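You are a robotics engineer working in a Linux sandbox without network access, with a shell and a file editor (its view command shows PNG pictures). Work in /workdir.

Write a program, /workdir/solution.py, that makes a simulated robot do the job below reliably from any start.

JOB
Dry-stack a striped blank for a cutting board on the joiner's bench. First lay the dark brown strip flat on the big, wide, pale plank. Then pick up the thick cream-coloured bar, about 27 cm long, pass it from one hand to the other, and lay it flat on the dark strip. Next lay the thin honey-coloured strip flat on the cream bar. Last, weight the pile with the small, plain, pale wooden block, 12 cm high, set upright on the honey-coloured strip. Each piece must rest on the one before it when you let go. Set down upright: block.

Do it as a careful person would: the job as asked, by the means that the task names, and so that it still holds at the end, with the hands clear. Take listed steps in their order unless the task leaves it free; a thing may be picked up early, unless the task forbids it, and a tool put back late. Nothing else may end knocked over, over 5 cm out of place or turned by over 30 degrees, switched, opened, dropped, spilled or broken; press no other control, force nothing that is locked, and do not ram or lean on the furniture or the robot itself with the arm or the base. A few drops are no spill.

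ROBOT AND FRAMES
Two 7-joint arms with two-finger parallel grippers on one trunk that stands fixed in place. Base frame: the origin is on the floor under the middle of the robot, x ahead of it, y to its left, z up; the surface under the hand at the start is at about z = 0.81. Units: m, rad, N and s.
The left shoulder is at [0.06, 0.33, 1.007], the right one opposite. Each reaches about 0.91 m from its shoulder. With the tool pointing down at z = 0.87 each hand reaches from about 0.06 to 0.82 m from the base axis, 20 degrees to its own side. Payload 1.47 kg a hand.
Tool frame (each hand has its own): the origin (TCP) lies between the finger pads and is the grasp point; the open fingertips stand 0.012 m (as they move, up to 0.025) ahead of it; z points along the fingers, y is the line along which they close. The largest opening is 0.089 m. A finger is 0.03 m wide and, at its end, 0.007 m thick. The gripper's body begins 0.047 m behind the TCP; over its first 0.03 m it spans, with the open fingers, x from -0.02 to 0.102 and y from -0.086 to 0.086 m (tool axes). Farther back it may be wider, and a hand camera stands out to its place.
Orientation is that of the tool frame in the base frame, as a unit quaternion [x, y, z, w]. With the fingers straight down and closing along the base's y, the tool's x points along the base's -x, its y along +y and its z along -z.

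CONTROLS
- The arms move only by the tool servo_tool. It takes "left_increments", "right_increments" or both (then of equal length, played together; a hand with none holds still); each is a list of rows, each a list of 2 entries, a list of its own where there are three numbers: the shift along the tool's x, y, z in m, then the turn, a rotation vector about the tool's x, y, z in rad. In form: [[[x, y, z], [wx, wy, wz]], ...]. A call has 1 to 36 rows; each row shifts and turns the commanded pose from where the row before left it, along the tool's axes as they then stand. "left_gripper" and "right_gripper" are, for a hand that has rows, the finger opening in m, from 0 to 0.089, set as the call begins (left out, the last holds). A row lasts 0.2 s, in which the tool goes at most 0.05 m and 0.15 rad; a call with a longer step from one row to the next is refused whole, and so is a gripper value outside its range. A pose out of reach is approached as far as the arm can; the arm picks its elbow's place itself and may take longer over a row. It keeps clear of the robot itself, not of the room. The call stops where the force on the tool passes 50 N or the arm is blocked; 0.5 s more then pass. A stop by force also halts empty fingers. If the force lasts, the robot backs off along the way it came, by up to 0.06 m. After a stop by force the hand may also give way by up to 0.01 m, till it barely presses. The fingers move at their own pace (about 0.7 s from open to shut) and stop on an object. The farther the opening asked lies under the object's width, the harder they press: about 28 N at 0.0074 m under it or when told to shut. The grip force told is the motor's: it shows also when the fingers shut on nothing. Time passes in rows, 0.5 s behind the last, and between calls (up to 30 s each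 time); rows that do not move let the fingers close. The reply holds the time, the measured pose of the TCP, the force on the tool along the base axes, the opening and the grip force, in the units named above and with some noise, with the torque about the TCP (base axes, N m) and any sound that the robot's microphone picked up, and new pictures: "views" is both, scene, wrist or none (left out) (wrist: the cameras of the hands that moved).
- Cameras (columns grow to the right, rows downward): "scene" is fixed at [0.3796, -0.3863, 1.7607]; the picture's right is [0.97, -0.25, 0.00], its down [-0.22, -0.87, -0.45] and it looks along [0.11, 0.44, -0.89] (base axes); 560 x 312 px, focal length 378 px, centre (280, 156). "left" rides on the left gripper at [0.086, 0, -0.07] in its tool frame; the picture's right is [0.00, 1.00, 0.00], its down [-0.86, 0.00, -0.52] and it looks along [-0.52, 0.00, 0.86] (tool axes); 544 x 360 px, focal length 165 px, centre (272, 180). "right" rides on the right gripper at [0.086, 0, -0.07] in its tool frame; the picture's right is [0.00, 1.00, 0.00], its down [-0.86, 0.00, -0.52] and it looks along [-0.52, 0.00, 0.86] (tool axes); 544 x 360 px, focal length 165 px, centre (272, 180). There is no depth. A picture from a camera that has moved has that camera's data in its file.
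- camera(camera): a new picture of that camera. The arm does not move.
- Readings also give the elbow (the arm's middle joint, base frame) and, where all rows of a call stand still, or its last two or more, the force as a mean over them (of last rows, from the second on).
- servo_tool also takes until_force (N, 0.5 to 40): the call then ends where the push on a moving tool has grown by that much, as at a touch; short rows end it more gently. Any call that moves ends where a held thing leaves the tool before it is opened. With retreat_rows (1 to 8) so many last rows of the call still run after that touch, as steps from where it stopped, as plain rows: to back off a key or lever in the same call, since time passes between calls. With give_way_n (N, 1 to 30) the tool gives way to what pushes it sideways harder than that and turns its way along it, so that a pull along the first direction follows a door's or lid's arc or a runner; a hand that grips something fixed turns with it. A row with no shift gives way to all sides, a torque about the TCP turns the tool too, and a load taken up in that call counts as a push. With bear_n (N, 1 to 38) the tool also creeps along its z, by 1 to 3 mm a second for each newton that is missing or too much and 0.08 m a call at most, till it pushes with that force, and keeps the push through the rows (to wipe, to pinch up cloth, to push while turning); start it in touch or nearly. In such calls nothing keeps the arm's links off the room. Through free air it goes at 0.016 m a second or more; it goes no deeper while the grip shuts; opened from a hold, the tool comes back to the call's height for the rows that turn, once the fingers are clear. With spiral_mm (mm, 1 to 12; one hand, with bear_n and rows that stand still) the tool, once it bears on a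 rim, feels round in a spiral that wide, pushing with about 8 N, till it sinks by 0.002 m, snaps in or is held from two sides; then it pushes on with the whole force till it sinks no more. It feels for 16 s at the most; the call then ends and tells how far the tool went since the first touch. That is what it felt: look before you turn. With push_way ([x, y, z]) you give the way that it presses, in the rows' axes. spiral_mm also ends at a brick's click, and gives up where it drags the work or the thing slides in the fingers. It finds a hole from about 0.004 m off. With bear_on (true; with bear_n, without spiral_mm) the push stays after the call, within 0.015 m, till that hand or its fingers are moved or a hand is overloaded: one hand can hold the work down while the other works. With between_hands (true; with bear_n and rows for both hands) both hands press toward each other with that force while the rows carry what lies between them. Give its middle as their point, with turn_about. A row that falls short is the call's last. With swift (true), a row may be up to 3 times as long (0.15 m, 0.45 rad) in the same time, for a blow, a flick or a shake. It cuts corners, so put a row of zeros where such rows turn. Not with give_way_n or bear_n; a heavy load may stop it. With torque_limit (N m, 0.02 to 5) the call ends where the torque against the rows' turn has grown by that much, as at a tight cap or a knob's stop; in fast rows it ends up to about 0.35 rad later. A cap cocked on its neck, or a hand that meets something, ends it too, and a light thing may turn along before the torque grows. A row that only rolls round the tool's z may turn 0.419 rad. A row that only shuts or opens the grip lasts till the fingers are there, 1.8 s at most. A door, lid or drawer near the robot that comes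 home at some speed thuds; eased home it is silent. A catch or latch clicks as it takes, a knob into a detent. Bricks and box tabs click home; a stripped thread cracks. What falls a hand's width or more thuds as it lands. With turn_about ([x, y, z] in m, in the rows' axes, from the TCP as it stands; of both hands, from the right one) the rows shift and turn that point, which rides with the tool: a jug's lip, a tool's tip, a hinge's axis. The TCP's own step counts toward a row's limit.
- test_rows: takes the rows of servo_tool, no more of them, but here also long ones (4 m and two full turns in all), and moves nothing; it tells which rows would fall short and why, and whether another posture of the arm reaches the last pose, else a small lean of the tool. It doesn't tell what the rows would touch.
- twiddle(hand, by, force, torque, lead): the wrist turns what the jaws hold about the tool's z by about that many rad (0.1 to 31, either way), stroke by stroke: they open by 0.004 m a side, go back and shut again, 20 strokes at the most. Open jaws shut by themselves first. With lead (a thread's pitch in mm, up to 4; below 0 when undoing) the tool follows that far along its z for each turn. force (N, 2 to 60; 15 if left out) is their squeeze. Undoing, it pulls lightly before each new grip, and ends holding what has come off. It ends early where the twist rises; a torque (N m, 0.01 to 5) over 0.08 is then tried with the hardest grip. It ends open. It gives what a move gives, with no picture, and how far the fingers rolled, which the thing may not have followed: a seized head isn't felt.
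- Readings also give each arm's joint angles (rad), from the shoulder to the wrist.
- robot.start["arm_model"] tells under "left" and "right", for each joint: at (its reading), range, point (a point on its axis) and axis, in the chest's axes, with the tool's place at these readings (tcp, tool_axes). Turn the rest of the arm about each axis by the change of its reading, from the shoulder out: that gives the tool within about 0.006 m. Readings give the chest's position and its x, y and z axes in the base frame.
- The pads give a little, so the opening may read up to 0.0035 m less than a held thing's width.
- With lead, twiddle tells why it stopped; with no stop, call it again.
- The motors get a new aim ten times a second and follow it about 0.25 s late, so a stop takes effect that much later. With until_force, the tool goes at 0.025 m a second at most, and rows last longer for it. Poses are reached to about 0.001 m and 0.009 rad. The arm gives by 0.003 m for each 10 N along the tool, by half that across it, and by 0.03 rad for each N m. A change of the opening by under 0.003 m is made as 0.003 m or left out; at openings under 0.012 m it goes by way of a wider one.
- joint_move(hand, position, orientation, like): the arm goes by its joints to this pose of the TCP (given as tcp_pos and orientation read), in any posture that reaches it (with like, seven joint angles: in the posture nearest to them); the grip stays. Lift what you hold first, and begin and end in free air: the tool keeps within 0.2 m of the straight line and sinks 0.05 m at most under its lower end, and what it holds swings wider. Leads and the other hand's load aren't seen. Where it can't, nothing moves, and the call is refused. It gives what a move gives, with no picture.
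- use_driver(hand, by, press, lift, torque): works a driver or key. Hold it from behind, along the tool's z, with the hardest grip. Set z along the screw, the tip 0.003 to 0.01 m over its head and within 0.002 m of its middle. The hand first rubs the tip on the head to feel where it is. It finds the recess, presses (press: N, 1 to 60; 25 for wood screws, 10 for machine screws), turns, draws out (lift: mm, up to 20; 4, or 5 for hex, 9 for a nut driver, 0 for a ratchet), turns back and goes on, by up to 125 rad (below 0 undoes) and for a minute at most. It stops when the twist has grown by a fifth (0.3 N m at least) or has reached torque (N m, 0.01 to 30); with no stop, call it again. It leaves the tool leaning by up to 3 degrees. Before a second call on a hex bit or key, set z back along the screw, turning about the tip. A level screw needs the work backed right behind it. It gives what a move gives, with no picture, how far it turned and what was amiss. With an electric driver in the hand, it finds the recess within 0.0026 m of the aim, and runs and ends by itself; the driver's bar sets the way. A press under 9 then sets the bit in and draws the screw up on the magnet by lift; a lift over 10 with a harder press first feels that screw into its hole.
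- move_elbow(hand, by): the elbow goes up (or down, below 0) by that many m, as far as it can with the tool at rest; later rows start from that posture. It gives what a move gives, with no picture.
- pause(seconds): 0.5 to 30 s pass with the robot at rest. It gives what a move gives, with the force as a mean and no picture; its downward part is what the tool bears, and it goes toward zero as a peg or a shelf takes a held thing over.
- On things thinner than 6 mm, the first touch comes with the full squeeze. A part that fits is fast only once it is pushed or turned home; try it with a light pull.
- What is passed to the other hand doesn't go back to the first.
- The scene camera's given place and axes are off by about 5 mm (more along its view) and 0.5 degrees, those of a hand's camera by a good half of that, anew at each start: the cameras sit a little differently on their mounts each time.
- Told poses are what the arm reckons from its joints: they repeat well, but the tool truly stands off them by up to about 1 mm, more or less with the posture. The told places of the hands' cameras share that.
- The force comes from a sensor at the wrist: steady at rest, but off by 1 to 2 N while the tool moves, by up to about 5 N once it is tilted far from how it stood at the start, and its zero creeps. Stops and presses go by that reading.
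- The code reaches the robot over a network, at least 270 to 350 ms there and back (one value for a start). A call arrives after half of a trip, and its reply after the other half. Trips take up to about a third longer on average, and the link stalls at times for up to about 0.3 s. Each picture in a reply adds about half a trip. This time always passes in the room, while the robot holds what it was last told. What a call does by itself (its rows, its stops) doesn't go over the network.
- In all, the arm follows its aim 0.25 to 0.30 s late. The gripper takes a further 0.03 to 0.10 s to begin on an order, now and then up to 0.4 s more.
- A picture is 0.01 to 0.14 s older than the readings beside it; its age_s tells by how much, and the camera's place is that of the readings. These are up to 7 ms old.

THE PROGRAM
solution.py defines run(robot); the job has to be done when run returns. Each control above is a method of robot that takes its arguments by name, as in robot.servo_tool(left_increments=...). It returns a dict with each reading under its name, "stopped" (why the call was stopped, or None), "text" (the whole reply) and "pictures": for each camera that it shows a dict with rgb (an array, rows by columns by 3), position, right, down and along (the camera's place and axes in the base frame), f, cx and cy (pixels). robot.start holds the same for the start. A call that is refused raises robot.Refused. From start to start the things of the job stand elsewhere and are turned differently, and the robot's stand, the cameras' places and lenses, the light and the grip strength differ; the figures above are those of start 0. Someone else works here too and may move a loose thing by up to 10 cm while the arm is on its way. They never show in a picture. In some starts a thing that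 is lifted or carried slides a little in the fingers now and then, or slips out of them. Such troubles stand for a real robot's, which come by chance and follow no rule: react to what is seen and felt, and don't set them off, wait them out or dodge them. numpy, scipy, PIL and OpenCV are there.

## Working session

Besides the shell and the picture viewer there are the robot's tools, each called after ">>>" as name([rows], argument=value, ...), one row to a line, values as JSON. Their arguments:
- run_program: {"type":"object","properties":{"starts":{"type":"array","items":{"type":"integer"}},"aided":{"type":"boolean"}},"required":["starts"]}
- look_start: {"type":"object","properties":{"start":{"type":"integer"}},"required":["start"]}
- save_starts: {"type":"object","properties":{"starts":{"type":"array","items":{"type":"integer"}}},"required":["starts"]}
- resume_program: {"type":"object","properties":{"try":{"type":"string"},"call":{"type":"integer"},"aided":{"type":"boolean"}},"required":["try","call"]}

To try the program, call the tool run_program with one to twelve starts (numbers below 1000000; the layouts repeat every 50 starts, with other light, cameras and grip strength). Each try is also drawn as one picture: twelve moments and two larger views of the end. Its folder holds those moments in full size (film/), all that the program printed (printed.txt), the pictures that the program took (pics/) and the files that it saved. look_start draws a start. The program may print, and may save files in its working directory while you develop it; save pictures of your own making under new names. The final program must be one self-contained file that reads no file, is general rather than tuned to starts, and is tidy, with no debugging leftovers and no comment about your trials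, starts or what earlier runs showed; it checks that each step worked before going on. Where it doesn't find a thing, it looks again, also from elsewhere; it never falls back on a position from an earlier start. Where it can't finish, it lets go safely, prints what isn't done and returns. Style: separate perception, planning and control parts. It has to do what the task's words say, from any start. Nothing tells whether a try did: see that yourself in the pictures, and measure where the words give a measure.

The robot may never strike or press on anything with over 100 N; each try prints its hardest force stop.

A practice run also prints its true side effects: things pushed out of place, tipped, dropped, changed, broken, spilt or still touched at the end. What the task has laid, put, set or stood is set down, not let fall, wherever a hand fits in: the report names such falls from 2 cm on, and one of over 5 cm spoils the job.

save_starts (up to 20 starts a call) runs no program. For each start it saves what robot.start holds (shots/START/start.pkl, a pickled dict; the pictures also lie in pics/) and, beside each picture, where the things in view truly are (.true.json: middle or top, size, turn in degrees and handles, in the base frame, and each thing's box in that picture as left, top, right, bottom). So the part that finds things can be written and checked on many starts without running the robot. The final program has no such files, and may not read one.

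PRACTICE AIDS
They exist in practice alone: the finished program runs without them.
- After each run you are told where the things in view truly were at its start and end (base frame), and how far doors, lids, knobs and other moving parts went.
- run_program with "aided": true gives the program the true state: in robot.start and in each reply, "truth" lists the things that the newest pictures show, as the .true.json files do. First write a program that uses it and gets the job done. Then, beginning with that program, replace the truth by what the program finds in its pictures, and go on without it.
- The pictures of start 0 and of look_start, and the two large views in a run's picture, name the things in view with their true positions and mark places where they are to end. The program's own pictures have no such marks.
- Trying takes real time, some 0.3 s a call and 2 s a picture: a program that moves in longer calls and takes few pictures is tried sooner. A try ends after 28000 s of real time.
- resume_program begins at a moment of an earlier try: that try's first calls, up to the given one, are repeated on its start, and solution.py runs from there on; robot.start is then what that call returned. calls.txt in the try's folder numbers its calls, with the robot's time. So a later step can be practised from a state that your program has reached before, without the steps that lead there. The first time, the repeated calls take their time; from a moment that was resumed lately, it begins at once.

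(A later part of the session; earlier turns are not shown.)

```bash
cd /workdir && cat src/30_planning.py
```

```text
# ======================================================================================
# Planning. Many ways to make a move are rehearsed on a model of the arm; the cheapest is taken.
# A cost near 1 means "close to something"; beyond HOPELESS a move is not made.
# ======================================================================================

HOPELESS = 25.0
LIFT = 0.026
CAMERA_GAZE = unit(np.array([-0.52, 0.0, 0.86]))
HOVER = 0.018               # a piece waits this far over its place for a last look

# A route: draw back to this x, rise by this much, step aside by this much, and whether to turn the long way round.
ROUTES = np.array(list(product((np.inf, 0.47), (0.0, 0.06, 0.13), (0.0,), (0, 1))))
DETOURS = np.array(list(product((0.54, 0.44), (0.0, 0.03, 0.08), (-0.2, -0.12, -0.05, 0.05, 0.12, 0.2), (0, 1))))


class Room:
    """What one arm has to keep clear of."""

    def __init__(self, front, clutter, boxes, robot_spheres):
        self.clutter, self.boxes, self.robot_spheres = clutter, list(boxes), np.array(robot_spheres)
        self.rack, self.wall = front + RACK_SETBACK, front + BENCH_DEPTH

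    def without(self, piece):
        room = copy(self)
        room.boxes = [box for box in self.boxes if box.piece is not piece]
        return room

    def crowding(self, spheres, margin):
        """Cost of each set of spheres. A sphere wants room by its size, and `margin` at the least."""
        points, radii = spheres[..., :3], spheres[..., 3]
        x, z = points[..., 0], points[..., 2]
        solid = z - BENCH_Z
        for box in self.boxes:
            solid = np.minimum(solid, box.distance(points))
        tight = 1 - (solid - radii) / np.clip(0.6 * radii, margin, 0.03)
        rack = np.hypot(np.maximum(self.rack - x, 0.0), np.maximum(RACK_Z - z, 0.0))
        tight = np.maximum(tight, 1 - (rack - radii) / 0.015)
        flat = np.float32(points.reshape(-1, 3))
        own = np.full(len(flat), np.inf)
        for *centre, radius in np.float32(self.robot_spheres):
            own = np.minimum(own, np.sqrt(((flat - centre) ** 2) @ np.ones(3, np.float32)) - radius)
        tight = np.maximum(tight, 1 - (own.reshape(x.shape) - radii) / 0.02).max(axis=-1, initial=0.0)
        near = (1 - (np.minimum(self.clutter.distance(points), self.wall - x) - radii) / 0.03).max(axis=-1, initial=0.0)
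        return 2 * tight ** 2 + 30 * np.maximum(tight - 1, 0.0) + 1.5 * near ** 3


def blend(starts, goals, turning, axis, long_way):
    """Rotations from starts to goals: the tool turns about `axis`, its own, while that axis swings over."""
    swing = swing_between((starts @ axis[..., None])[..., 0], (goals @ axis[..., None])[..., 0])
    twist = np.sum(turn_vector(transposed(starts) @ turn(-swing) @ goals) * axis, axis=-1)
    twist = (twist - long_way * 2 * np.pi * np.sign(twist))[:, None] * axis
    return turn(turning[:, None] * swing[:, None]) @ starts[:, None] @ turn(turning[:, None] * twist[:, None])


def straight_paths(starts, goals, steps=4):
    shares = np.linspace(0.0, 1.0, steps + 1)
    turns = turn_vector(transposed(starts[:, :3, :3]) @ goals[:, :3, :3])
    return pose_of(starts[:, None, :3, 3] + shares[:, None] * (goals - starts)[:, None, :3, 3],
                   starts[:, None, :3, :3] @ turn(shares[:, None] * turns[:, None]))


def route_paths(starts, goals, axis, routes):
    """Paths that rise and step aside at the far end, draw back from it, and cross over while turning."""
    limit, rise, aside, long_way = routes.T
    ends = np.stack([starts[:, :3, 3], goals[:, :3, 3]], axis=1)
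    raised = ends.copy()
    raised[..., 2] = np.maximum(ends[..., 2], (ends[..., 2].min(axis=1) + rise)[:, None])
    raised[np.arange(len(ends)), ends[..., 0].argmax(axis=1), 1] += aside
    drawn = raised.copy()
    drawn[..., 0] = np.minimum(raised[..., 0], limit[:, None])
    corners = np.stack([ends[:, 0], raised[:, 0], drawn[:, 0], drawn[:, 1], raised[:, 1], ends[:, 1]], axis=1)
    marks, steps = (0, 3, 7, 21, 25, 28), np.arange(29)
    weights = np.column_stack([np.interp(steps, marks, row) for row in np.eye(len(marks))])
    turning = np.interp(steps, marks[2:4], (0, 1))
    return pose_of(weights @ corners, blend(starts[:, :3, :3], goals[:, :3, :3], turning, axis, long_way))


class Rehearsal:
    """Many imagined copies of one arm, each making its own moves and summing their cost."""

    def __init__(self, arm, joints, pose, costs):
        self.arm, self.costs = arm, np.array(costs, float)
        self.joints = np.broadcast_to(joints, (len(costs), 7))
        self.poses = np.broadcast_to(pose, (len(costs), 4, 4))

    def take(self, index):
        return Rehearsal(self.arm, self.joints[index], self.poses[index], self.costs[index])

    def along(self, paths, room, bulk, margin):
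        """Follow the paths; `bulk` has for each copy the spheres of hand and load in the tool frame."""
        joints, strain = np.repeat(self.joints[:, None], paths.shape[1], axis=1), np.zeros(len(paths))
        for step in range(1, paths.shape[1]):
            live = self.costs + strain < HOPELESS
            joints[:, step] = joints[:, step - 1]
            if live.any():
                joints[live, step], miss = self.arm.follow(joints[live, step], paths[live, step])
                strain[live] = np.maximum(strain[live], self.arm.strain(joints[live, step]) + 100 * (miss > 0.002))
        self.costs = (self.costs + strain + 0.03 * np.abs(np.diff(joints, axis=1)).sum(axis=(1, 2))
                      + 0.5 * np.linalg.norm(np.diff(paths[..., :3, 3], axis=1), axis=2).sum(axis=1))
        live = self.costs < HOPELESS
        if live.any():
            spheres = np.concatenate([placed_spheres(paths[live, 1:], bulk[live, None]),
                                      self.arm.spheres(joints[live, 1:])], axis=2)
            crowding = room.crowding(spheres, margin)
            self.costs[live] += 0.7 * crowding.max(axis=1) + 0.3 * crowding.mean(axis=1)
        self.joints, self.poses = joints[:, -1], paths[:, -1]

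    def straight(self, goals, room, bulk, margin=0.003):
        self.along(straight_paths(self.poses, goals), room, bulk, margin)

    def travel(self, goals, room, bulk, axis=UP):
        """Go to the goals, each by its best route; the likeliest copies try detours too. Gives the paths."""
        before, axes = self.take(slice(None)), np.broadcast_to(axis, (len(goals), 3))
        self.joints, self.poses, self.costs = np.array(self.joints), goals, np.full(len(goals), np.inf)
        paths, chosen = np.zeros((len(goals), 29, 4, 4)), np.arange(len(goals))
        for routes in (ROUTES, DETOURS):
            index = np.repeat(chosen, len(routes))
            trials = before.take(index)
            tried = route_paths(trials.poses, goals[index], axes[index], np.tile(routes, (len(chosen), 1)))
            trials.along(tried, room, bulk[index], 0.018)
            best = trials.costs.reshape(len(chosen), -1).argmin(axis=1) + len(routes) * np.arange(len(chosen))
            best = best[trials.costs[best] <= self.costs[chosen]]
            self.joints[index[best]], self.costs[index[best]], paths[index[best]] = (
                trials.joints[best], trials.costs[best], tried[best])
            chosen = np.argsort(before.costs)[:4]
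            chosen = chosen[(before.costs[chosen] < self.costs.min() - 2.0)]
            if not len(chosen):
                break
        return paths


@dataclass(frozen=True, eq=False)
class Grasp:
    """A way to take a piece."""
    pose: np.ndarray            # of the tool, in the piece's frame
    width: float
    opening: float              # of the fingers as they come
    stand_off: float            # the hand comes and goes by a point this far back along its fingers
    cost: float

    def bulk(self, piece):
        """Spheres of the shut hand and of the piece in it, in the tool frame."""
        points = transform(inverse(self.pose), Box(piece, np.eye(4)).edge_points(0.035)[0])
        return np.concatenate([hand_spheres(self.width), np.pad(points, ((0, 0), (0, 1)))])


@dataclass(frozen=True, eq=False)
class Spot:
    """Where a piece is to end, and a pose beside and over that from which its support shows."""
    target: np.ndarray
    beside: np.ndarray
    cost: float


def grasp_options(box):
    """Grasps across each narrow level side, anywhere along the piece, at any lean, with the camera either way."""
    up = np.eye(3)[box.vertical] * np.sign(box.axes[2, box.vertical])
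    tall = box.half[box.vertical] > 0.04
    for closing in (0, 1):
        width = 2 * box.half[closing]
        if closing == box.vertical or width > WIDE_OPEN - 0.015:
            continue
        across = np.eye(3)[closing]
        along = np.cross(across, up)
        length, height = np.abs(along) @ box.half, box.half[box.vertical]
        offsets = [offset for offset in (0.0, 0.02, 0.035, 0.05, 0.065, 0.085) if offset < length - 0.03]
        leans = np.radians([0, 15, 30, 42, 54, 66, 78] if tall else [0, 12, 24, 34, 44, 52])
        for offset, lean, facing, stand_off, slack in product(
                {*offsets, *-np.array(offsets)}, {*leans, *-leans}, (1, -1), (0.12, 0.06), (0.011, 0.019, 0.034)):
            fingers = np.sin(lean) * along - np.cos(lean) * up
            lowest = 0.0025 - height + fingertip_depth(width) * np.cos(lean) + 0.015 * abs(np.sin(lean))
            position = offset * along + max(lowest, height - 0.033) * up
            if tall:
                position -= fingers * max(0.0, np.abs(fingers) @ box.half + fingers @ position - 0.032)
            rotation = np.column_stack([np.cross(facing * across, fingers), facing * across, fingers])
            opening = min(width + slack, WIDE_OPEN)
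            gaze = np.arccos(-up @ rotation @ CAMERA_GAZE)
            cost = (offset / 0.06) ** 2 + 0.35 * lean ** 2 + 0.006 / (opening - width) + 2 * max(gaze - 0.85, 0.0) ** 2
            yield Grasp(pose_of(position, rotation), width, opening, stand_off, cost + 0.05 / stand_off - 0.4)


def spots_on(support, box, shift=0.0):
    """The ways to set a piece on the middle of a support, or `shift` along it. Only the block may stand across."""
    axes = support.level_axes
    centre = (support.centre + shift * axes[:, 0]) * (1, 1, 0) + (support.top + box.half[2]) * UP
    spots = []
    for quarters, end_up, side in product(range(0, 4, 1 if box.piece is BLOCK else 2), (1, -1), (1, -1)):
        target = pose_of(centre, yaw_turn(quarters * np.pi / 2) @ axes * (1, end_up, end_up))
        if target[:3, 2] @ box.axes[:, 2] > -0.5:
            spots.append(Spot(target, shifted(target, side * 0.08 * axes[:, 1] + 0.045 * UP), 0.6 * (quarters % 2)))
    return spots


def intrusion(grasp, spot, hand):
    """How far a hand that offers a piece at this spot reaches into the other hand's half of it."""
    spheres = placed_spheres(grasp.pose, hand_spheres(grasp.opening))
    towards_other = -SIDE[hand] * np.sign(spot.target[1, 0])
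    return max(0.0, (towards_other * spheres[:, 0] + spheres[:, 3]).max() + 0.012)


def rehearse_put(rehearsal, room, piece, grasps, spots, offer=False):
    """Carry the pieces beside their spots and, unless they are to be offered, set them down. Gives the paths."""
    poses = np.array([grasp.pose for grasp in grasps])
    loaded = np.array([grasp.bulk(piece) for grasp in grasps])
    empty = np.array([hand_spheres(grasp.opening) for grasp in grasps])
    paths = rehearsal.travel(np.array([spot.beside for spot in spots]) @ poses, room, loaded, axis=poses[:, 2, :3])
    if not offer:
        targets = np.array([spot.target for spot in spots]) @ poses
        rehearsal.straight(shifted(targets, HOVER * UP), room, loaded, margin=0.008)
        rehearsal.straight(targets, room, empty)
    rehearsal.straight(backed(rehearsal.poses, [[grasp.stand_off] for grasp in grasps]), room, empty)
    return paths


@dataclass(frozen=True, eq=False)
class Plan:
    """A rehearsed move: its cost, its first path, and the grasp and spot that it was rehearsed with."""
    cost: float
    path: np.ndarray = None
    grasp: Grasp = None
    spot: Spot = None


def plan_travel(start, room, goals):
    """The way of an empty hand to one of the goals; the earlier ones are preferred."""
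    rehearsal = start.take([0] * len(goals))
    rehearsal.costs += np.arange(len(goals))
    paths = rehearsal.travel(np.array(goals), room, np.array([hand_spheres(WIDE_OPEN)] * len(goals)))
    return Plan(rehearsal.costs.min(), paths[rehearsal.costs.argmin()])


def plan_put(start, hand, room, piece, grasp, spots, offer=False):
    rehearsal = start.take([0] * len(spots))
    rehearsal.costs += [spot.cost + (300 * intrusion(grasp, spot, hand) if offer else 0.0) for spot in spots]
    paths = rehearse_put(rehearsal, room, piece, [grasp] * len(spots), spots, offer)
    best = rehearsal.costs.argmin()
    return Plan(rehearsal.costs[best], paths[best], grasp, spots[best])


def plan_pick(start, hand, room, later_room, box, spots, offer=False, lift=LIFT):
    """The best grasp for taking a piece to one of the spots, and the path to where the hand looks at it."""
    def at_a_glance(poses, room, bulk):
        wrists = np.linalg.norm(backed(poses, 0.247)[:, :3, 3] - start.arm.shoulder, axis=1)
        return room.crowding(placed_spheres(poses, bulk), 0.003) + 100 * ((wrists > 0.715) | (wrists < 0.15))

    grasps = list(grasp_options(box))
    poses = np.array([grasp.pose for grasp in grasps])
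    bulk = np.array([hand_spheres(grasp.opening) for grasp in grasps])
    costs = np.array([[grasp.cost + spot.cost + (300 * intrusion(grasp, spot, hand) if offer else 0.0)
                       for spot in spots] for grasp in grasps])
    stand_offs = backed(box.pose @ poses, [[grasp.stand_off] for grasp in grasps])
    guesses = costs + np.column_stack(
        [at_a_glance((spot.beside if offer else spot.target) @ poses, later_room, bulk) for spot in spots])
    guesses += (at_a_glance(box.pose @ poses, room, bulk) + at_a_glance(stand_offs, room, bulk))[:, None]
    by_opening = guesses.reshape(-1, 3, len(spots))
    by_opening[by_opening > by_opening.min(axis=1, keepdims=True)] = np.inf

    best = Plan(HOPELESS)
    for batch in np.array_split(np.argsort(guesses, axis=None), guesses.size // 16 + 1):
        if guesses.flat[batch[0]] > best.cost - 0.8:
            break
        which, where = np.unravel_index(batch, guesses.shape)
        rehearsal = start.take([0] * len(batch))
        rehearsal.costs += np.where(guesses.flat[batch] < HOPELESS, costs.flat[batch], np.inf)
        paths = rehearsal.travel(stand_offs[which], room, bulk[which])
        rehearsal.straight(box.pose @ poses[which], room, bulk[which])
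        rehearsal.straight(shifted(rehearsal.poses, lift * UP), later_room, bulk[which])
        rehearse_put(rehearsal, later_room, box.piece, [grasps[k] for k in which], [spots[k] for k in where], offer)
        k = rehearsal.costs.argmin()
        if rehearsal.costs[k] < best.cost:
            best = Plan(rehearsal.costs[k], paths[k], grasps[which[k]], spots[where[k]])
    return best
```

```bash
cd /workdir && cat src/40_control.py src/50_job.py
```

```text
# ======================================================================================
# Control. Paths become rows for the servo; touches, grips and pictures are single calls.
# ======================================================================================

FREE_PACE, CARRY_PACE, CLOSE_PACE = 0.035, 0.025, 0.012     # metres a row; a row may turn four times that in radians
TOUCH_FORCE = 5.0
STILL = [[0.0, 0.0, 0.0], [0.0, 0.0, 0.0]]


def eased(path, pace):
    """Cut a path into calls, each a stack of poses, one for a row, that starts and ends slowly."""
    shifts = np.diff(path[:, :3, 3], axis=0)
    turns = turn_vector(transposed(path[:-1, :3, :3]) @ path[1:, :3, :3])
    efforts = np.maximum(np.linalg.norm(shifts, axis=1), np.linalg.norm(turns, axis=1) / 4) / pace + 1e-9
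    marks = np.append(0.0, np.cumsum(efforts))
    calls = int(np.ceil(marks[-1] / 34))
    rows = int(np.ceil(marks[-1] / calls)) + 2
    speeds = np.minimum(3, np.minimum(np.arange(1, rows + 1), np.arange(rows, 0, -1)))
    for call in range(calls):
        reached = (call + np.cumsum(speeds) / speeds.sum()) * marks[-1] / calls
        k = np.minimum(np.searchsorted(marks, reached) - 1, len(efforts) - 1)
        shares = ((reached - marks[k]) / efforts[k])[:, None]
        yield pose_of(path[k, :3, 3] + shares * shifts[k], path[k, :3, :3] @ turn(shares * turns[k]))


class Body:
    """The robot: its latest readings, and the moves that the job is made of."""

    def __init__(self, robot):
        self.robot, self.readings = robot, robot.start
        self.arms = {hand: Arm(hand, robot.start) for hand in HANDS}

    def pose(self, hand):
        return pose_of(self.readings[f"{hand}_tcp_pos"],
                       Rotation.from_quat(self.readings[f"{hand}_orientation"]).as_matrix())

    def joints(self, hand):
        return np.array(self.readings[f"{hand}_joint angles"])

    def opening(self, hand):
        return float(np.clip(self.readings[f"{hand}_opening"], 0.0, WIDE_OPEN))

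    def spheres(self, hand):
        return np.concatenate([self.arms[hand].spheres(self.joints(hand)),
                               placed_spheres(self.pose(hand), hand_spheres(self.opening(hand)))])

    def picture(self, hand):
        return self.robot.camera(camera=hand)["pictures"][hand]

    def follow(self, hand, path, pace, **options):
        """Move along a path; any stop or shortfall is trouble."""
        for poses in eased(path, pace):
            stopped = self._servo(hand, poses, **options)
            if stopped:
                raise Trouble(f"the {hand} hand was stopped: {stopped}")
            if np.linalg.norm(self.pose(hand)[:3, 3] - poses[-1, :3, 3]) > 0.006:
                raise Trouble(f"the {hand} hand fell short of its goal")

    def go(self, hand, goal, pace, **options):
        self.follow(hand, np.array([self.pose(hand), goal]), pace, **options)

    def unwind(self, hand, goal):
        """Go by the joints to a pose in free air, in a posture like that of the start, if the robot can."""
        with suppress(self.robot.Refused):
            self.readings = self.robot.joint_move(
                hand=hand, position=goal[:3, 3].tolist(), like=list(self.robot.start[f"{hand}_joint angles"]),
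                orientation=Rotation.from_matrix(goal[:3, :3]).as_quat().tolist())

    def feel_towards(self, hand, goal, pace):
        """Move straight towards a goal till something is touched. Tells whether something was."""
        return any(self._servo(hand, poses, until_force=TOUCH_FORCE)
                   for poses in eased(np.array([self.pose(hand), goal]), pace))

    def set_fingers(self, hand, opening):
        self._call(**{f"{hand}_increments": [STILL], f"{hand}_gripper": float(np.clip(opening, 0.0, WIDE_OPEN))})

    def holds(self, hand, width):
        return -0.005 < self.opening(hand) - width < 0.003

    def _servo(self, hand, poses, **options):
        before = np.concatenate([self.pose(hand)[None], poses[:-1]])
        steps = inverse(before) @ poses
        rows = np.stack([steps[:, :3, 3], turn_vector(steps[:, :3, :3])], axis=1)
        return self._call(**{f"{hand}_increments": rows.tolist()}, **options)

    def _call(self, **arguments):
        try:
            self.readings = self.robot.servo_tool(**arguments)
        except self.robot.Refused as refusal:
            raise Trouble(f"a move was refused: {refusal}") from refusal
        return self.readings["stopped"]


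# ======================================================================================
# The job. Each step starts and ends with both hands parked and is checked in fresh pictures.
# ======================================================================================

MAX_SETBACKS = 8
SQUEEZE = 0.015             # the fingers are asked to shut this far under a piece's width
LAST_LOOK = 0.055           # the hand looks once more from this far before its grasp
TALLEST_CLUTTER = 0.14      # assumed everywhere until the bench has been surveyed

# Poses of the left hand as position, then heading, lean and spin; the right hand's are their mirror images.
SURVEY = [((0.40, 0.27, 1.10), (0, 0, 15)), ((0.47, 0.26, 1.09), (0, 0, 15)), ((0.45, 0.19, 1.07), (0, 0, 15)),
          ((0.50, 0.20, 1.04), (-15, 45, 180)), ((0.55, 0.19, 1.01), (-15, 45, 180)),
          ((0.54, 0.12, 1.01), (-15, 45, 180))]
PARK = {"left": ((0.36, 0.56, 1.10), (0, 0, 60)), "right": ((0.36, 0.38, 1.10), (0, 0, 50))}


def station(hand, position, angles):
    side = SIDE[hand]
    return pose_of(np.multiply(position, (1, side, 1)), tool_rotation(*np.multiply(angles, (side, 1, side))))


def rests_on(box, support):
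    """Whether a piece stands as it should, well within the top of its support."""
    off = np.abs((box.centre - support.centre) @ support.axes)[:2]
    overhang = np.abs((box.corners - support.centre) @ support.axes[:, 1]).max() - support.half[1]
    return (box.tilt < 0.05 and abs(box.bottom - support.top) < 0.004
            and (off < support.half[:2] * (0.6, 0.5)).all() and overhang < 0.03)


class Job:
    def __init__(self, robot):
        self.body = Body(robot)
        self.cameras = {hand: Camera() for hand in HANDS}
        self.front = NEAREST_BENCH_FRONT
        self.clutter = Clutter(BENCH_Z + TALLEST_CLUTTER)
        self.boxes = {}                 # where each piece that is not in a hand is believed to be
        self.held = {}                  # for a hand that holds a piece, that piece and the grasp
        self.laid = [PLANK]
        self.receiver = None            # the hand to which the bar has been passed

    # ---- looking

    def look(self, *hands):
        return [View(self.cameras[hand], self.body.picture(hand), self.body.pose(hand), self.body.opening(hand),
                     self.body.spheres(OTHER[hand])) for hand in hands]

    def in_hand(self, hand):
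        piece, grasp = self.held[hand]
        return Box(piece, self.body.pose(hand) @ inverse(grasp.pose))

    def others(self, piece):
        boxes = [*self.boxes.values(), *(self.in_hand(hand) for hand in self.held)]
        return [box for box in boxes if box.piece is not piece]

    def survey(self):
        views = []
        for hand in HANDS:
            for position, angles in SURVEY:
                plan = plan_travel(self.rehearsal(hand), self.room(hand), [station(hand, position, angles)])
                if plan.cost < 8.0:
                    self.body.follow(hand, plan.path, FREE_PACE, **{f"{hand}_gripper": WIDE_OPEN})
                    views += self.look(hand)
            self.park(hand)
        return views

    def take_stock(self):
        """Survey the bench and learn anew where everything is."""
        views = self.survey()
        if not self.boxes:
            found = find_pieces(views, list(self.cameras.values()))
            self.front, self.clutter = bench_front(views, found), Clutter.seen_in(views, found)
            self.boxes = {box.piece: box for box in found}
            return
        while len(self.laid) > 1 and not self.pile_stands(views):
            self.laid.pop()
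        for piece in (PLANK, *PILE[:len(self.laid) - 1:-1]):
            if not self.sight(piece, views):
                box, evidence = find_fallen(piece, views, self.others(piece))
                if not evidence.convincing:
                    raise Trouble(f"the {piece.name} was not found")
                self.boxes[piece] = box

    def sight(self, piece, views):
        """Update a resting piece from pictures. Tells whether they showed it."""
        box, evidence = relocate(self.boxes[piece], views, self.others(piece))
        if evidence.convincing:
            self.boxes[piece] = box
        return evidence.convincing

    def pile_stands(self, views):
        """Update the pile, which goes with the plank, and tell whether its top piece rests as it should."""
        before = self.boxes[PLANK]
        if self.sight(PLANK, views) and gap_between(before, self.boxes[PLANK]) > 0.015:
            push = self.boxes[PLANK].pose @ inverse(before.pose)
            self.boxes.update({piece: Box(piece, push @ self.boxes[piece].pose) for piece in self.laid[1:]})
        if len(self.laid) == 1:
            return True
        below, top = self.laid[-2:]
        return self.sight(top, views) and rests_on(self.boxes[top], self.boxes[below])

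    def check_grip(self, hand, views):
        """Make sure that the hand still has its piece, and learn how that lies in the fingers."""
        piece, grasp = self.held[hand]
        if not self.body.holds(hand, grasp.width):
            raise Trouble(f"the {piece.name} left the {hand} hand")
        tool = self.body.pose(hand)
        freedom = IN_THE_JAWS @ np.kron(np.eye(2), tool[:3, :3].T)
        box, = fit_edges([self.in_hand(hand)], views, freedom, self.others(piece))
        if weigh(box, views, self.others(piece)).convincing:
            self.held[hand] = piece, replace(grasp, pose=inverse(box.pose) @ tool)

    # ---- planning

    def rehearsal(self, hand):
        return Rehearsal(self.body.arms[hand], self.body.joints(hand), self.body.pose(hand), [0.0])

    def room(self, hand, other_arm=True):
        columns = [sphere for arm in self.body.arms.values() for sphere in arm.column]
        boxes = [*self.boxes.values(), *(self.in_hand(holder) for holder in self.held if holder != hand)]
        return Room(self.front, self.clutter, boxes, [*columns, *(self.body.spheres(OTHER[hand]) if other_arm else [])])

    def spots(self, box):
        support = self.boxes[self.laid[-1]]
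        shift = 0.0
        if support.piece is PLANK:
            shift = -np.sign(support.axes[1, 0]) * np.clip(support.centre[1] - 0.18, 0.0, 0.12)
        return spots_on(support, box, shift)

    # ---- moving

    def park(self, hand):
        """Draw the hand out to its side, turned as is easiest, and there bring the arm into its home posture."""
        home, axes = station(hand, *PARK[hand]), self.body.pose(hand)[:3, :3]
        hanging = turn(swing_between(axes[:, 2], -UP)) @ axes
        goals = [home, pose_of(home[:3, 3], hanging), pose_of(home[:3, 3], axes)]
        plan = plan_travel(self.rehearsal(hand), self.room(hand), goals)
        if plan.cost >= HOPELESS:
            raise Trouble(f"the {hand} hand has no clear way out")
        self.body.follow(hand, plan.path, FREE_PACE, **{f"{hand}_gripper": WIDE_OPEN})
        self.body.unwind(hand, home)

    def close_in(self, hand, grasp, box, track):
        """Come down the fingers' way onto a grasp, with a last look on the way, and shut the fingers."""
        self.body.go(hand, backed(box.pose @ grasp.pose, LAST_LOOK), CLOSE_PACE, **{f"{hand}_gripper": grasp.opening})
        box = track(self.look(hand))
        self.body.go(hand, backed(box.pose @ grasp.pose, LAST_LOOK - 0.005), CLOSE_PACE)
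        if self.body.feel_towards(hand, box.pose @ grasp.pose, 0.004):
            raise Trouble(f"the {hand} hand touched something on its way to the {box.piece.name}")
        self.body.set_fingers(hand, grasp.width - SQUEEZE)
        if not self.body.holds(hand, grasp.width):
            raise Trouble(f"the {hand} hand missed the {box.piece.name}")
        self.held[hand] = box.piece, replace(grasp, pose=inverse(box.pose) @ self.body.pose(hand))

    def release(self, hand):
        _, grasp = self.held.pop(hand)
        self.body.set_fingers(hand, grasp.width + 0.022)
        self.body.go(hand, backed(self.body.pose(hand), grasp.stand_off), CLOSE_PACE)

    def pick(self, piece, hands, offer=False):
        """Take a piece with whichever of the hands does it best, and lift it. Gives that hand."""
        def track(views):
            box = nudged(self.boxes[piece], views, self.others(piece))
            if not weigh(box, views, self.others(piece)).convincing:
                raise Trouble(f"the {piece.name} is no longer under the hand")
            return box

        planned = self.boxes[piece]
        plans = {hand: plan_pick(self.rehearsal(hand), hand, self.room(hand), self.room(hand).without(piece),
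                                 planned, self.spots(planned), offer) for hand in hands}
        hand = min(plans, key=lambda name: plans[name].cost)
        if plans[hand].cost >= HOPELESS:
            raise Trouble(f"there is no clear way to take the {piece.name}")
        self.body.follow(hand, plans[hand].path, FREE_PACE)
        box, evidence = relocate(planned, self.look(hand), self.others(piece))
        if not evidence.convincing or gap_between(box, planned) > 0.015:
            raise Trouble(f"the {piece.name} is not where it was")
        self.boxes[piece] = box
        self.close_in(hand, plans[hand].grasp, box, track)
        del self.boxes[piece]
        self.body.go(hand, shifted(self.body.pose(hand), LIFT * UP), CLOSE_PACE / 2)
        self.check_grip(hand, self.look(hand))
        return hand

    def carry(self, hand, offer=False):
        """Bring the held piece beside its place on the pile."""
        piece, grasp = self.held[hand]
        plan = plan_put(self.rehearsal(hand), hand, self.room(hand), piece, grasp, self.spots(self.in_hand(hand)), offer)
        if plan.cost >= HOPELESS:
            raise Trouble(f"there is no clear way to carry the {piece.name}")
        self.body.follow(hand, plan.path, CARRY_PACE)

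    def pass_over(self, giver):
        """Let the other hand take the piece in the air, then take the first hand away."""
        taker, (piece, _) = OTHER[giver], self.held[giver]

        def track(views):
            self.check_grip(giver, views + self.look(giver))
            return self.in_hand(giver)

        box = track(self.look(taker))
        for _ in range(3):
            planned = box
            plan = plan_pick(self.rehearsal(taker), taker, self.room(taker), self.room(taker, False).without(piece),
                             planned, self.spots(planned), lift=0.0)
            if plan.cost >= HOPELESS:
                raise Trouble(f"the {taker} hand has no clear way to the {piece.name}")
            self.body.follow(taker, plan.path, FREE_PACE)
            box = track(self.look(taker))
            if gap_between(box, planned) < 0.015:
                self.close_in(taker, plan.grasp, box, track)
                self.receiver = taker
                self.release(giver)
                self.park(giver)
                return taker
        raise Trouble(f"the {piece.name} does not keep still")

    def put(self, hand):
        """Set the held piece down on the pile, by sight and then by touch."""
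        piece = self.held[hand][0]

        def aim():
            grasp, now = self.held[hand][1], self.in_hand(hand)
            spot = max(self.spots(now), key=lambda spot: np.trace(spot.target[:3, :3].T @ now.axes))
            return spot.target @ grasp.pose

        for _ in range(3):
            self.carry(hand)
            expected = aim()
            views = self.look(*HANDS)
            self.check_grip(hand, views)
            if not self.pile_stands(views):
                raise Trouble("the pile is not as it was")
            if np.linalg.norm((aim() - expected)[:3, 3]) > 0.02:
                continue
            self.body.go(hand, shifted(aim(), HOVER * UP), CLOSE_PACE)
            self.check_grip(hand, self.look(hand))
            self.body.go(hand, shifted(aim(), 0.006 * UP), CLOSE_PACE / 2)
            if not self.body.feel_towards(hand, shifted(aim(), -0.008 * UP), 0.0012):
                raise Trouble(f"the {piece.name} met no support")
            self.boxes[piece] = settled(self.in_hand(hand), self.others(piece))
            self.release(hand)
            return
        raise Trouble("the pile does not keep still")

    def lay(self, piece):
        if piece is BAR and self.receiver is None:
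            giver = self.pick(piece, HANDS, offer=True)
            self.carry(giver, offer=True)
            hand = self.pass_over(giver)
        else:
            hand = self.pick(piece, [self.receiver] if piece is BAR else HANDS)
        self.put(hand)
        self.laid.append(piece)
        views = self.look(hand)
        self.park(hand)
        if not self.pile_stands(views + self.look(*HANDS)):
            raise Trouble(f"the {piece.name} does not rest as it should")

    def let_go(self):
        """Whatever went wrong: set down what is held, free the fingers, and park."""
        for hand in HANDS:
            if hand in self.held:
                piece, grasp = self.held[hand]
                if self.body.holds(hand, grasp.width):
                    box = self.in_hand(hand)
                    self.body.feel_towards(hand, shifted(self.body.pose(hand), (BENCH_Z - 0.005 - box.bottom) * UP), 0.003)
                self.boxes[piece] = settled(self.in_hand(hand), self.others(piece))
                self.release(hand)
            elif self.body.pose(hand)[2, 3] < BENCH_Z + 0.17:
                self.body.set_fingers(hand, self.body.opening(hand) + 0.02)
                self.body.go(hand, backed(self.body.pose(hand), 0.07), CLOSE_PACE)
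        for hand in HANDS:
            self.park(hand)

    def run(self):
        for _ in range(MAX_SETBACKS):
            try:
                self.take_stock()
                while len(self.laid) < len(PILE):
                    self.lay(PILE[len(self.laid)])
                    print(f"The {self.laid[-1].name} is laid.")
                return
            except Trouble as trouble:
                print(f"Setback: {trouble}.")
            try:
                self.let_go()
            except Trouble as trouble:
                print(f"Setback while letting go: {trouble}.")
        print("Not done:", ", ".join(piece.name for piece in PILE[len(self.laid):]) or "the last check")


def run(robot):
    Job(robot).run()
```

```bash
cd /workdir && cat dev_tail.py build.sh lg.sh ed.py env.sh && cat sim.py dry40.sh why.py && ls runs
```

```text
# ---- development logging (not part of the final program)
import pickle as _pk, time as _time, traceback as _tb
_NAMES={'maple plank':PLANK,'walnut strip':WALNUT,'maple offcut':BAR,'oak strip':OAK,'beech block':BLOCK}
class _Log:
    def __init__(s,robot):
        s.r=robot;s.start=robot.start;s.Refused=robot.Refused;s.L=[('start',{},robot.start)];s.truth={};s.f=open('dev.txt','w');s.note(robot.start)
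    def note(s,r):
        for t in r.get('truth') or []:
            if t['name'] in _NAMES:
                p=_NAMES[t['name']];o=s.truth.get(p);s.truth[p]=t
                if o and np.linalg.norm(np.subtract(o['centre'],t['centre']))>.004 and p not in [q for q,_ in _job.held.values()] and p not in _job.laid[-1:]:
                    s.say('TRUTH',p.name,o['centre'],o['yaw'],'->',t['centre'],t['yaw'],t.get('tilt'))
    def say(s,*a): print(len(s.L)-1,*a,file=s.f,flush=True)
    def __getattr__(s,name):
        def call(**k):
            r=getattr(s.r,name)(**k);s.L.append((name,k,r));s.note(r)
            if name=='servo_tool':
                h='left' if 'left_increments' in k else 'right'
                s.say(' .',h[0],len(k[h+'_increments']),{a:b for a,b in k.items() if 'incr' not in a} or '',np.round(r[h+'_tcp_pos'],3),'F',np.round(r[h+'_contact_force'],1),'op %.4f %.0fN'%(r[h+'_opening'],r[h+'_grasp_force']),'t%.0f'%r['time_s'],r['stopped'] or '',r.get('sound') or '')
            if name=='joint_move': s.say(' j',k['hand'][0],np.round(r[k['hand']+'_joint angles'],2),'t%.0f'%r['time_s'],r['stopped'] or '')
            return r
        return call
    def err(s,b):
        t=s.truth.get(b.piece)
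        if not t: return str(np.round(b.centre,3))
        a=np.degrees(np.arctan2(b.axes[1,0],b.axes[0,0]))-t['yaw']-(90 if b.piece is BLOCK else 0)
        return 'err(%.1f %.1f %.1f | %.1f) tilt %.1f/%s'%(*((b.centre-t['centre'])*1e3),(a+90)%180-90,np.degrees(b.tilt),t.get('tilt'))
def _describe(g,box):
    f=(box.pose@g.pose);lean=np.degrees(np.arccos(min(1,-f[2,2])))
    return 'w%.0f+%.0f off%+.0f lean%.0f cam%s'%(g.width*1e3,(g.opening-g.width)*1e3,g.pose[0,3]*1e3,lean,'T' if f[2,0]>.01 else 'U' if f[2,0]<-.01 else '-')
def _wrap(name,report,owner=None):
    old=getattr(owner,name) if owner else globals()[name]
    def new(*a,**k):
        t=_time.process_time();r=old(*a,**k);text=report(r,*a,**k)
        if text: _log.say(name,text,'[%.1fs]'%(_time.process_time()-t))
        return r
    setattr(owner,name,new) if owner else globals().__setitem__(name,new)
_ev=lambda e:'e%.2f t%.2f s%.2f =%.2f'%(e.edges,e.tint,e.seen,e.score)
_wrap('find_pieces',lambda r,v,c:'; '.join(_log.err(b)+' '+_ev(weigh(b,v,[o for o in r if o is not b])) for b in r))
_wrap('relocate',lambda r,b,v,o,*a,**k:'%s %dv moved %.1f %s %s'%(b.piece.name,len(v),gap_between(b,r[0])*1e3,_log.err(r[0]),_ev(r[1])))
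_wrap('nudged',lambda r,b,v,o:'%s moved %.1f %s %s'%(b.piece.name,gap_between(b,r)*1e3,_log.err(r),_ev(weigh(r,v,o))))
_wrap('bench_front',lambda r,*a:'%.3f'%r)
_wrap('find_fallen',lambda r,p,v,o:'%s %s %s'%(p.name,_log.err(r[0]),_ev(r[1])))
_wrap('plan_pick',lambda r,s,h,ro,la,b,*a,**k:'%s %s %.1f %s'%(b.piece.name,h,r.cost,r.grasp and _describe(r.grasp,b)))
_wrap('plan_put',lambda r,*a,**k:'%.1f'%r.cost)
_wrap('plan_travel',lambda r,*a,**k:r.cost>1.5 and '%.1f'%r.cost)
_wrap('check_grip',lambda r,j,h,v:v and '%s %s %s'%(h,_log.err(j.in_hand(h)),_ev(weigh(j.in_hand(h),v,j.others(j.held[h][0])))),Job)
MAX_SETBACKS=3
def run(robot):
    global _log,_job,print
    _log=_Log(robot);_job=Job(_log);_p=print
    print=lambda *a,**k:_p(*a,**k) if k else (_p(*a),_log.say('##',*a))
    try: _job.run()
    except Exception: _log.say(_tb.format_exc());raise
    finally:
        _log.say('cpu %.0f'%_time.process_time())
        for _,_,r in _log.L:
            for p in r.get('pictures',{}).values(): p['rgb']=cv2.imencode('.png',np.ascontiguousarray(p['rgb']))[1]
        _pk.dump(_log.L,open('log.pkl','wb'))
#!/bin/sh
cd /workdir; cat src/*.py > solution.py
[ "$1" = final ] || cat dev_tail.py >> solution.py
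python3 -c "import ast;ast.parse(open('solution.py').read())" && wc -l solution.py
# compact dev log without survey moves: lg.sh RUN [from] [to]
awk -v a=${2:-0} -v b=${3:-9999} '$1+0>=a && $1+0<=b' runs/$1/dev.txt | grep -v "gripper': 0.089} .*N t[0-9]* *$" | grep -v '^[0-9]*  j .*t[0-9]* *$' | sed "s/np.float64//; s/; the commanded pose is now the measured one//; s/'left_gripper'/g/; s/'right_gripper'/g/; s/ tilt 0.0\/0//; s/the force on the tool changed by as much as was asked/TOUCH/; s/  */ /g" | cut -c1-190
def sub(path,old,new,count=1):
    path=path if path.endswith('.py') else __import__('glob').glob(f'/workdir/src/{path}_*.py')[0]
    s=open(path).read();assert s.count(old)>=1,(path,old);open(path,'w').write(s.replace(old,new,count))
def between(path,a,b,new):
    path=path if path.endswith('.py') else __import__('glob').glob(f'/workdir/src/{path}_*.py')[0]
    s=open(path).read();i=s.index(a);j=s.index(b,i) if b else len(s);open(path,'w').write(s[:i]+new+s[j:])
export OMP_NUM_THREADS=1 OPENBLAS_NUM_THREADS=1
"""Kinematic dry run of the job with true boxes instead of perception."""
from devlib import *
import json,time,os
def things_of(n):
    T={}
    for f in glob.glob(f'shots/{n}/pics/*.true.json'):
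        for t in json.load(open(f))['things']: T[t['name']]=t
    return T
def model_clutter(n):
    f=f'runs/005_start{n}/clutter.pkl'
    if os.path.exists(f):
        H=pickle.load(open(f,'rb'));return np.where(H>1.1,0,H)
    T=things_of(n);c=S.Clutter.cells()[:,:,0,:2];H=np.zeros(c.shape[:2])
    m=np.array(T['joiner mallet']['centre'][:2]) if 'joiner mallet' in T else np.array([.48,-.4])
    def put(ctr,size,yaw,top):
        l=np.abs((c-ctr)@S.yaw_turn(np.radians(yaw))[:2,:2]);H[(l<np.array(size)/2+.004).all(-1)]=top
    put(m,(.26,.03),0,.86);put(m+(.09,0),(.08,.085),0,.94);put(m+(.08,-.074),(.08,.05),0,.94)
    put(m+(.176,.696),(.161,.085),-75,.94);put(m+(.136,.891),(.09,.09),0,.94);put(m+(.296,.106),(.25,.13),-94,.88)
    return H
class Fake:
    class Refused(Exception): pass
    def __init__(s,n):
        s.start=pickle.load(open(f'shots/{n}/start.pkl','rb'));s.st=dict(s.start);s.arms={h:S.Arm(h,s.start) for h in S.HANDS};s.rows=0;s.calls=0
        T=things_of(n);s.front=T['long pine plank']['centre'][0]-.48 if 'long pine plank' in T else .29 if n in(18,32) else .34
    def joint_move(s,hand,position,orientation,like):
        q=np.array(like)[None];A=s.arms[hand];goal=S.pose_of(position,Rotation.from_quat(orientation).as_matrix())
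        for P in S.straight_paths(A.tool_pose(q),goal[None],12)[0]: q,e=A.follow(q,P[None])
        s.st={**s.st,hand+'_joint angles':q[0],hand+'_tcp_pos':np.array(position),hand+'_orientation':orientation};return s.st
    def servo_tool(s,until_force=None,**k):
        st=dict(s.st);st['stopped']=None;s.calls+=1
        for h in S.HANDS:
            q=np.array(st[h+'_joint angles'])[None];P=s.arms[h].tool_pose(q)[0]
            rows=k.get(h+'_increments',[]);assert len(rows)<=36
            for a,w in rows:
                assert np.linalg.norm(a)<=.05 and np.linalg.norm(w)<=.15
                P=P@S.pose_of(a,S.turn(w));q,e=s.arms[h].follow(q,P[None]);s.rows+=1
                if until_force and s.job.held.get(h):
                    p,g=s.job.held[h];b=S.Box(p,P@S.inverse(g.pose))
                    if b.bottom<S.settled(b,s.job.others(p)).bottom: st['stopped']='touch';break
            P=s.arms[h].tool_pose(q)[0]
            st[h+'_joint angles']=q[0];st[h+'_tcp_pos']=P[:3,3];st[h+'_orientation']=Rotation.from_matrix(P[:3,:3]).as_quat()
            if h+'_gripper' in k:
                g=k[h+'_gripper'];st[h+'_opening']=g+S.SQUEEZE if g<st[h+'_opening']-0.02 and len(rows)==1 else g
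        s.st=st;return st
def describe(g,box):
    f=(box.pose@g.pose);lean=np.degrees(np.arccos(min(1,-f[2,2])));off=g.pose[0,3]
    return 'w%.0f+%.0f off%+.0f lean%.0f hd%.0f cam%s'%(g.width*1e3,(g.opening-g.width)*1e3,off*1e3,lean,np.degrees(np.arctan2(f[1,2],f[0,2])) if lean>1 else np.degrees(np.arctan2(f[1,0],f[0,0])),'T' if f[2,0]>.01 else 'U' if f[2,0]<-.01 else '-')
class Dry(S.Job):
    def look(s,*h): return []
    def sight(s,p,v): return True
    def check_grip(s,h,v): pass
    def take_stock(s):
        if s.boxes: raise SystemError
        s.survey();s.boxes=s.tb;s.clutter=S.Clutter(s.H);s.front=s.body.robot.front
S.relocate=lambda b,v,o:(b,S.Evidence(1,1,1));S.nudged=lambda b,v,o:b;S.weigh=lambda *a:S.Evidence(1,1,1)
OUT=[]
pp=S.plan_pick
def plan_pick(start,hand,room,later,box,spots,*a,**k):
    t0=time.time();p=pp(start,hand,room,later,box,spots,*a,**k)
    OUT.append((box.piece.name,hand,p.cost,p.grasp and describe(p.grasp,box),time.time()-t0));return p
S.plan_pick=plan_pick
def dry(n,mod=None):
    f=Fake(n);j=f.job=Dry(f);j.tb=true_boxes(things_of(n).values());j.H=model_clutter(n);OUT.clear();t0=time.time()
    if len(j.tb)<5: print(n,'missing');return
    if mod: mod(j)
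    S.print=lambda *a: None if 'is laid' in a[0] else print('   ',*a)
    try: j.run()
    except SystemError: pass
    best={}
    for i,(nm,h,c,d,t) in enumerate(OUT):
        key=nm+('2' if nm=='cream bar' and i>3 else '')
        if key not in best or c<best[key][0]: best[key]=(c,h,d)
    print(n,'%.0fs'%(time.time()-t0),'|'.join('%s %.1f %s'%(h[0],c,d) for c,h,d in best.values()),flush=True)
    return j
if __name__=='__main__':
    for n in map(int,sys.argv[1:]): j=dry(n)
    if len(sys.argv)==2: print(*OUT,sep='\n');print(j.body.robot.rows,j.body.robot.calls,[j.body.joints(h).round(2) for h in S.HANDS])
bash dry.sh "$@" | awk -F'|' '/Setback|missing|Error/{print;next}{split($1,a," ");o=a[1]" "a[2];for(i=1;i<=NF;i++){split($i,b," ");k=(i==1)?2:0;c=b[k+2];o=o" | "((c>2.5)?$i:b[k+1]" "c)};print o}'
from sim import *
from mont import mont
np.set_printoptions(precision=2,suppress=True,linewidth=200)
def clear(room,sp):
    p,r=sp[...,:3],sp[...,3];x,z=p[...,0],p[...,2]
    D={'bench':z-.81,'rack':np.hypot(np.maximum(room.rack-x,0),np.maximum(S.RACK_Z-z,0)),'clut':room.clutter.distance(p),'wall':room.wall-x}
    for b in room.boxes: D[b.piece.name[:5]]=b.distance(p)
    D['own']=(np.linalg.norm(p[...,None,:]-room.robot_spheres[:,:3],axis=-1)-room.robot_spheres[:,3]).min(-1)
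    o=[]
    for k,d in D.items():
        d=d-r;lim=np.where(r<.006,.001,.008) if k not in('clut','wall') else .008
        if (d<lim).any(): i=np.unravel_index(np.argmin(np.where(d<lim,d,9)),d.shape);o.append('%s %.0f(s%d)'%(k,d[i]*1e3,i[-1]))
    return ' '.join(o)
oa=S.Rehearsal.along;REC=[]
def along(s,paths,room,bulk,margin):
    j0,c0=s.joints,s.costs.copy();oa(s,paths,room,bulk,margin)
    if REC is not None and WATCH:
        k=np.argmin(s.costs);q=j0[k][None];J=[]
        for P in paths[k,1:]: q,e=s.arm.follow(q,P[None]);J.append(q[0])
        J=np.array(J);sp=np.concatenate([S.placed_spheres(paths[k,1:],bulk[k][None]),s.arm.spheres(J)],1)
        REC.append(sp);print('     leg %.1f strain %.1f'%(s.costs[k]-c0[k],s.arm.strain(J).max()),clear(room,sp))
WATCH=False
S.Rehearsal.along=along
def picture(j,sp):
    k=5;im=draw_map(j.clutter.heights,[],k)[::-1,::-1].copy();im//=2
    f=lambda p:np.int32((p-S.Clutter.CORNER)[...,[1,0]]/.01*k)
    for b in j.boxes.values(): cv2.polylines(im,[cv2.convexHull(f(b.corners))],True,(255,255,255),1)
    for s in sp if sp is not None else []:
        if s[2]-s[3]<.97: cv2.circle(im,tuple(f(s[:3]).tolist()),int(s[3]/.01*k),(0,255,0),1)
    return np.ascontiguousarray(im[::-1,::-1][:330,150:640])
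if __name__=='__main__':
  T=[]
  for a in sys.argv[1:]:
    n=int(a[:-1]);piece={'o':S.OAK,'b':S.BLOCK}[a[-1]]
    f=Fake(n);j=f.job=Dry(f);j.tb=true_boxes(things_of(n).values());j.H=model_clutter(n);j.take_stock()
    for p in S.PILE[1:S.PILE.index(piece)]: j.boxes[p]=S.Box(p,j.spots(j.boxes[p])[0].target);j.laid.append(p)
    S.HOPELESS=60;box=j.boxes[piece];sp=None;bc=99
    for h in S.HANDS:
        WATCH=False;room=j.room(h);p=pp(j.rehearsal(h),h,room,room.without(piece),box,j.spots(box));print(a,h,'%.1f'%p.cost,p.grasp and describe(p.grasp,box)+' own %.1f'%p.grasp.cost)
        if p.grasp:
            og=S.grasp_options;S.grasp_options=lambda b:[p.grasp]*3;WATCH=True;REC.clear()
            try: pp(j.rehearsal(h),h,room,room.without(piece),box,[p.spot])
            finally: S.grasp_options=og
            if p.cost<bc: bc=p.cost;sp=REC[1][-1]
    T.append(picture(j,sp))
  mont(T,'v/a.png',3,1,labels=sys.argv[1:])
003_start2
004_start35
005_start0
005_start10
005_start15
005_start2
005_start21
005_start25
005_start27
005_start28
005_start30
005_start38
005_start5
005_start7
006_start0
006_start16
007_start6
008_start14
008_start22
008_start3
008_start9
```

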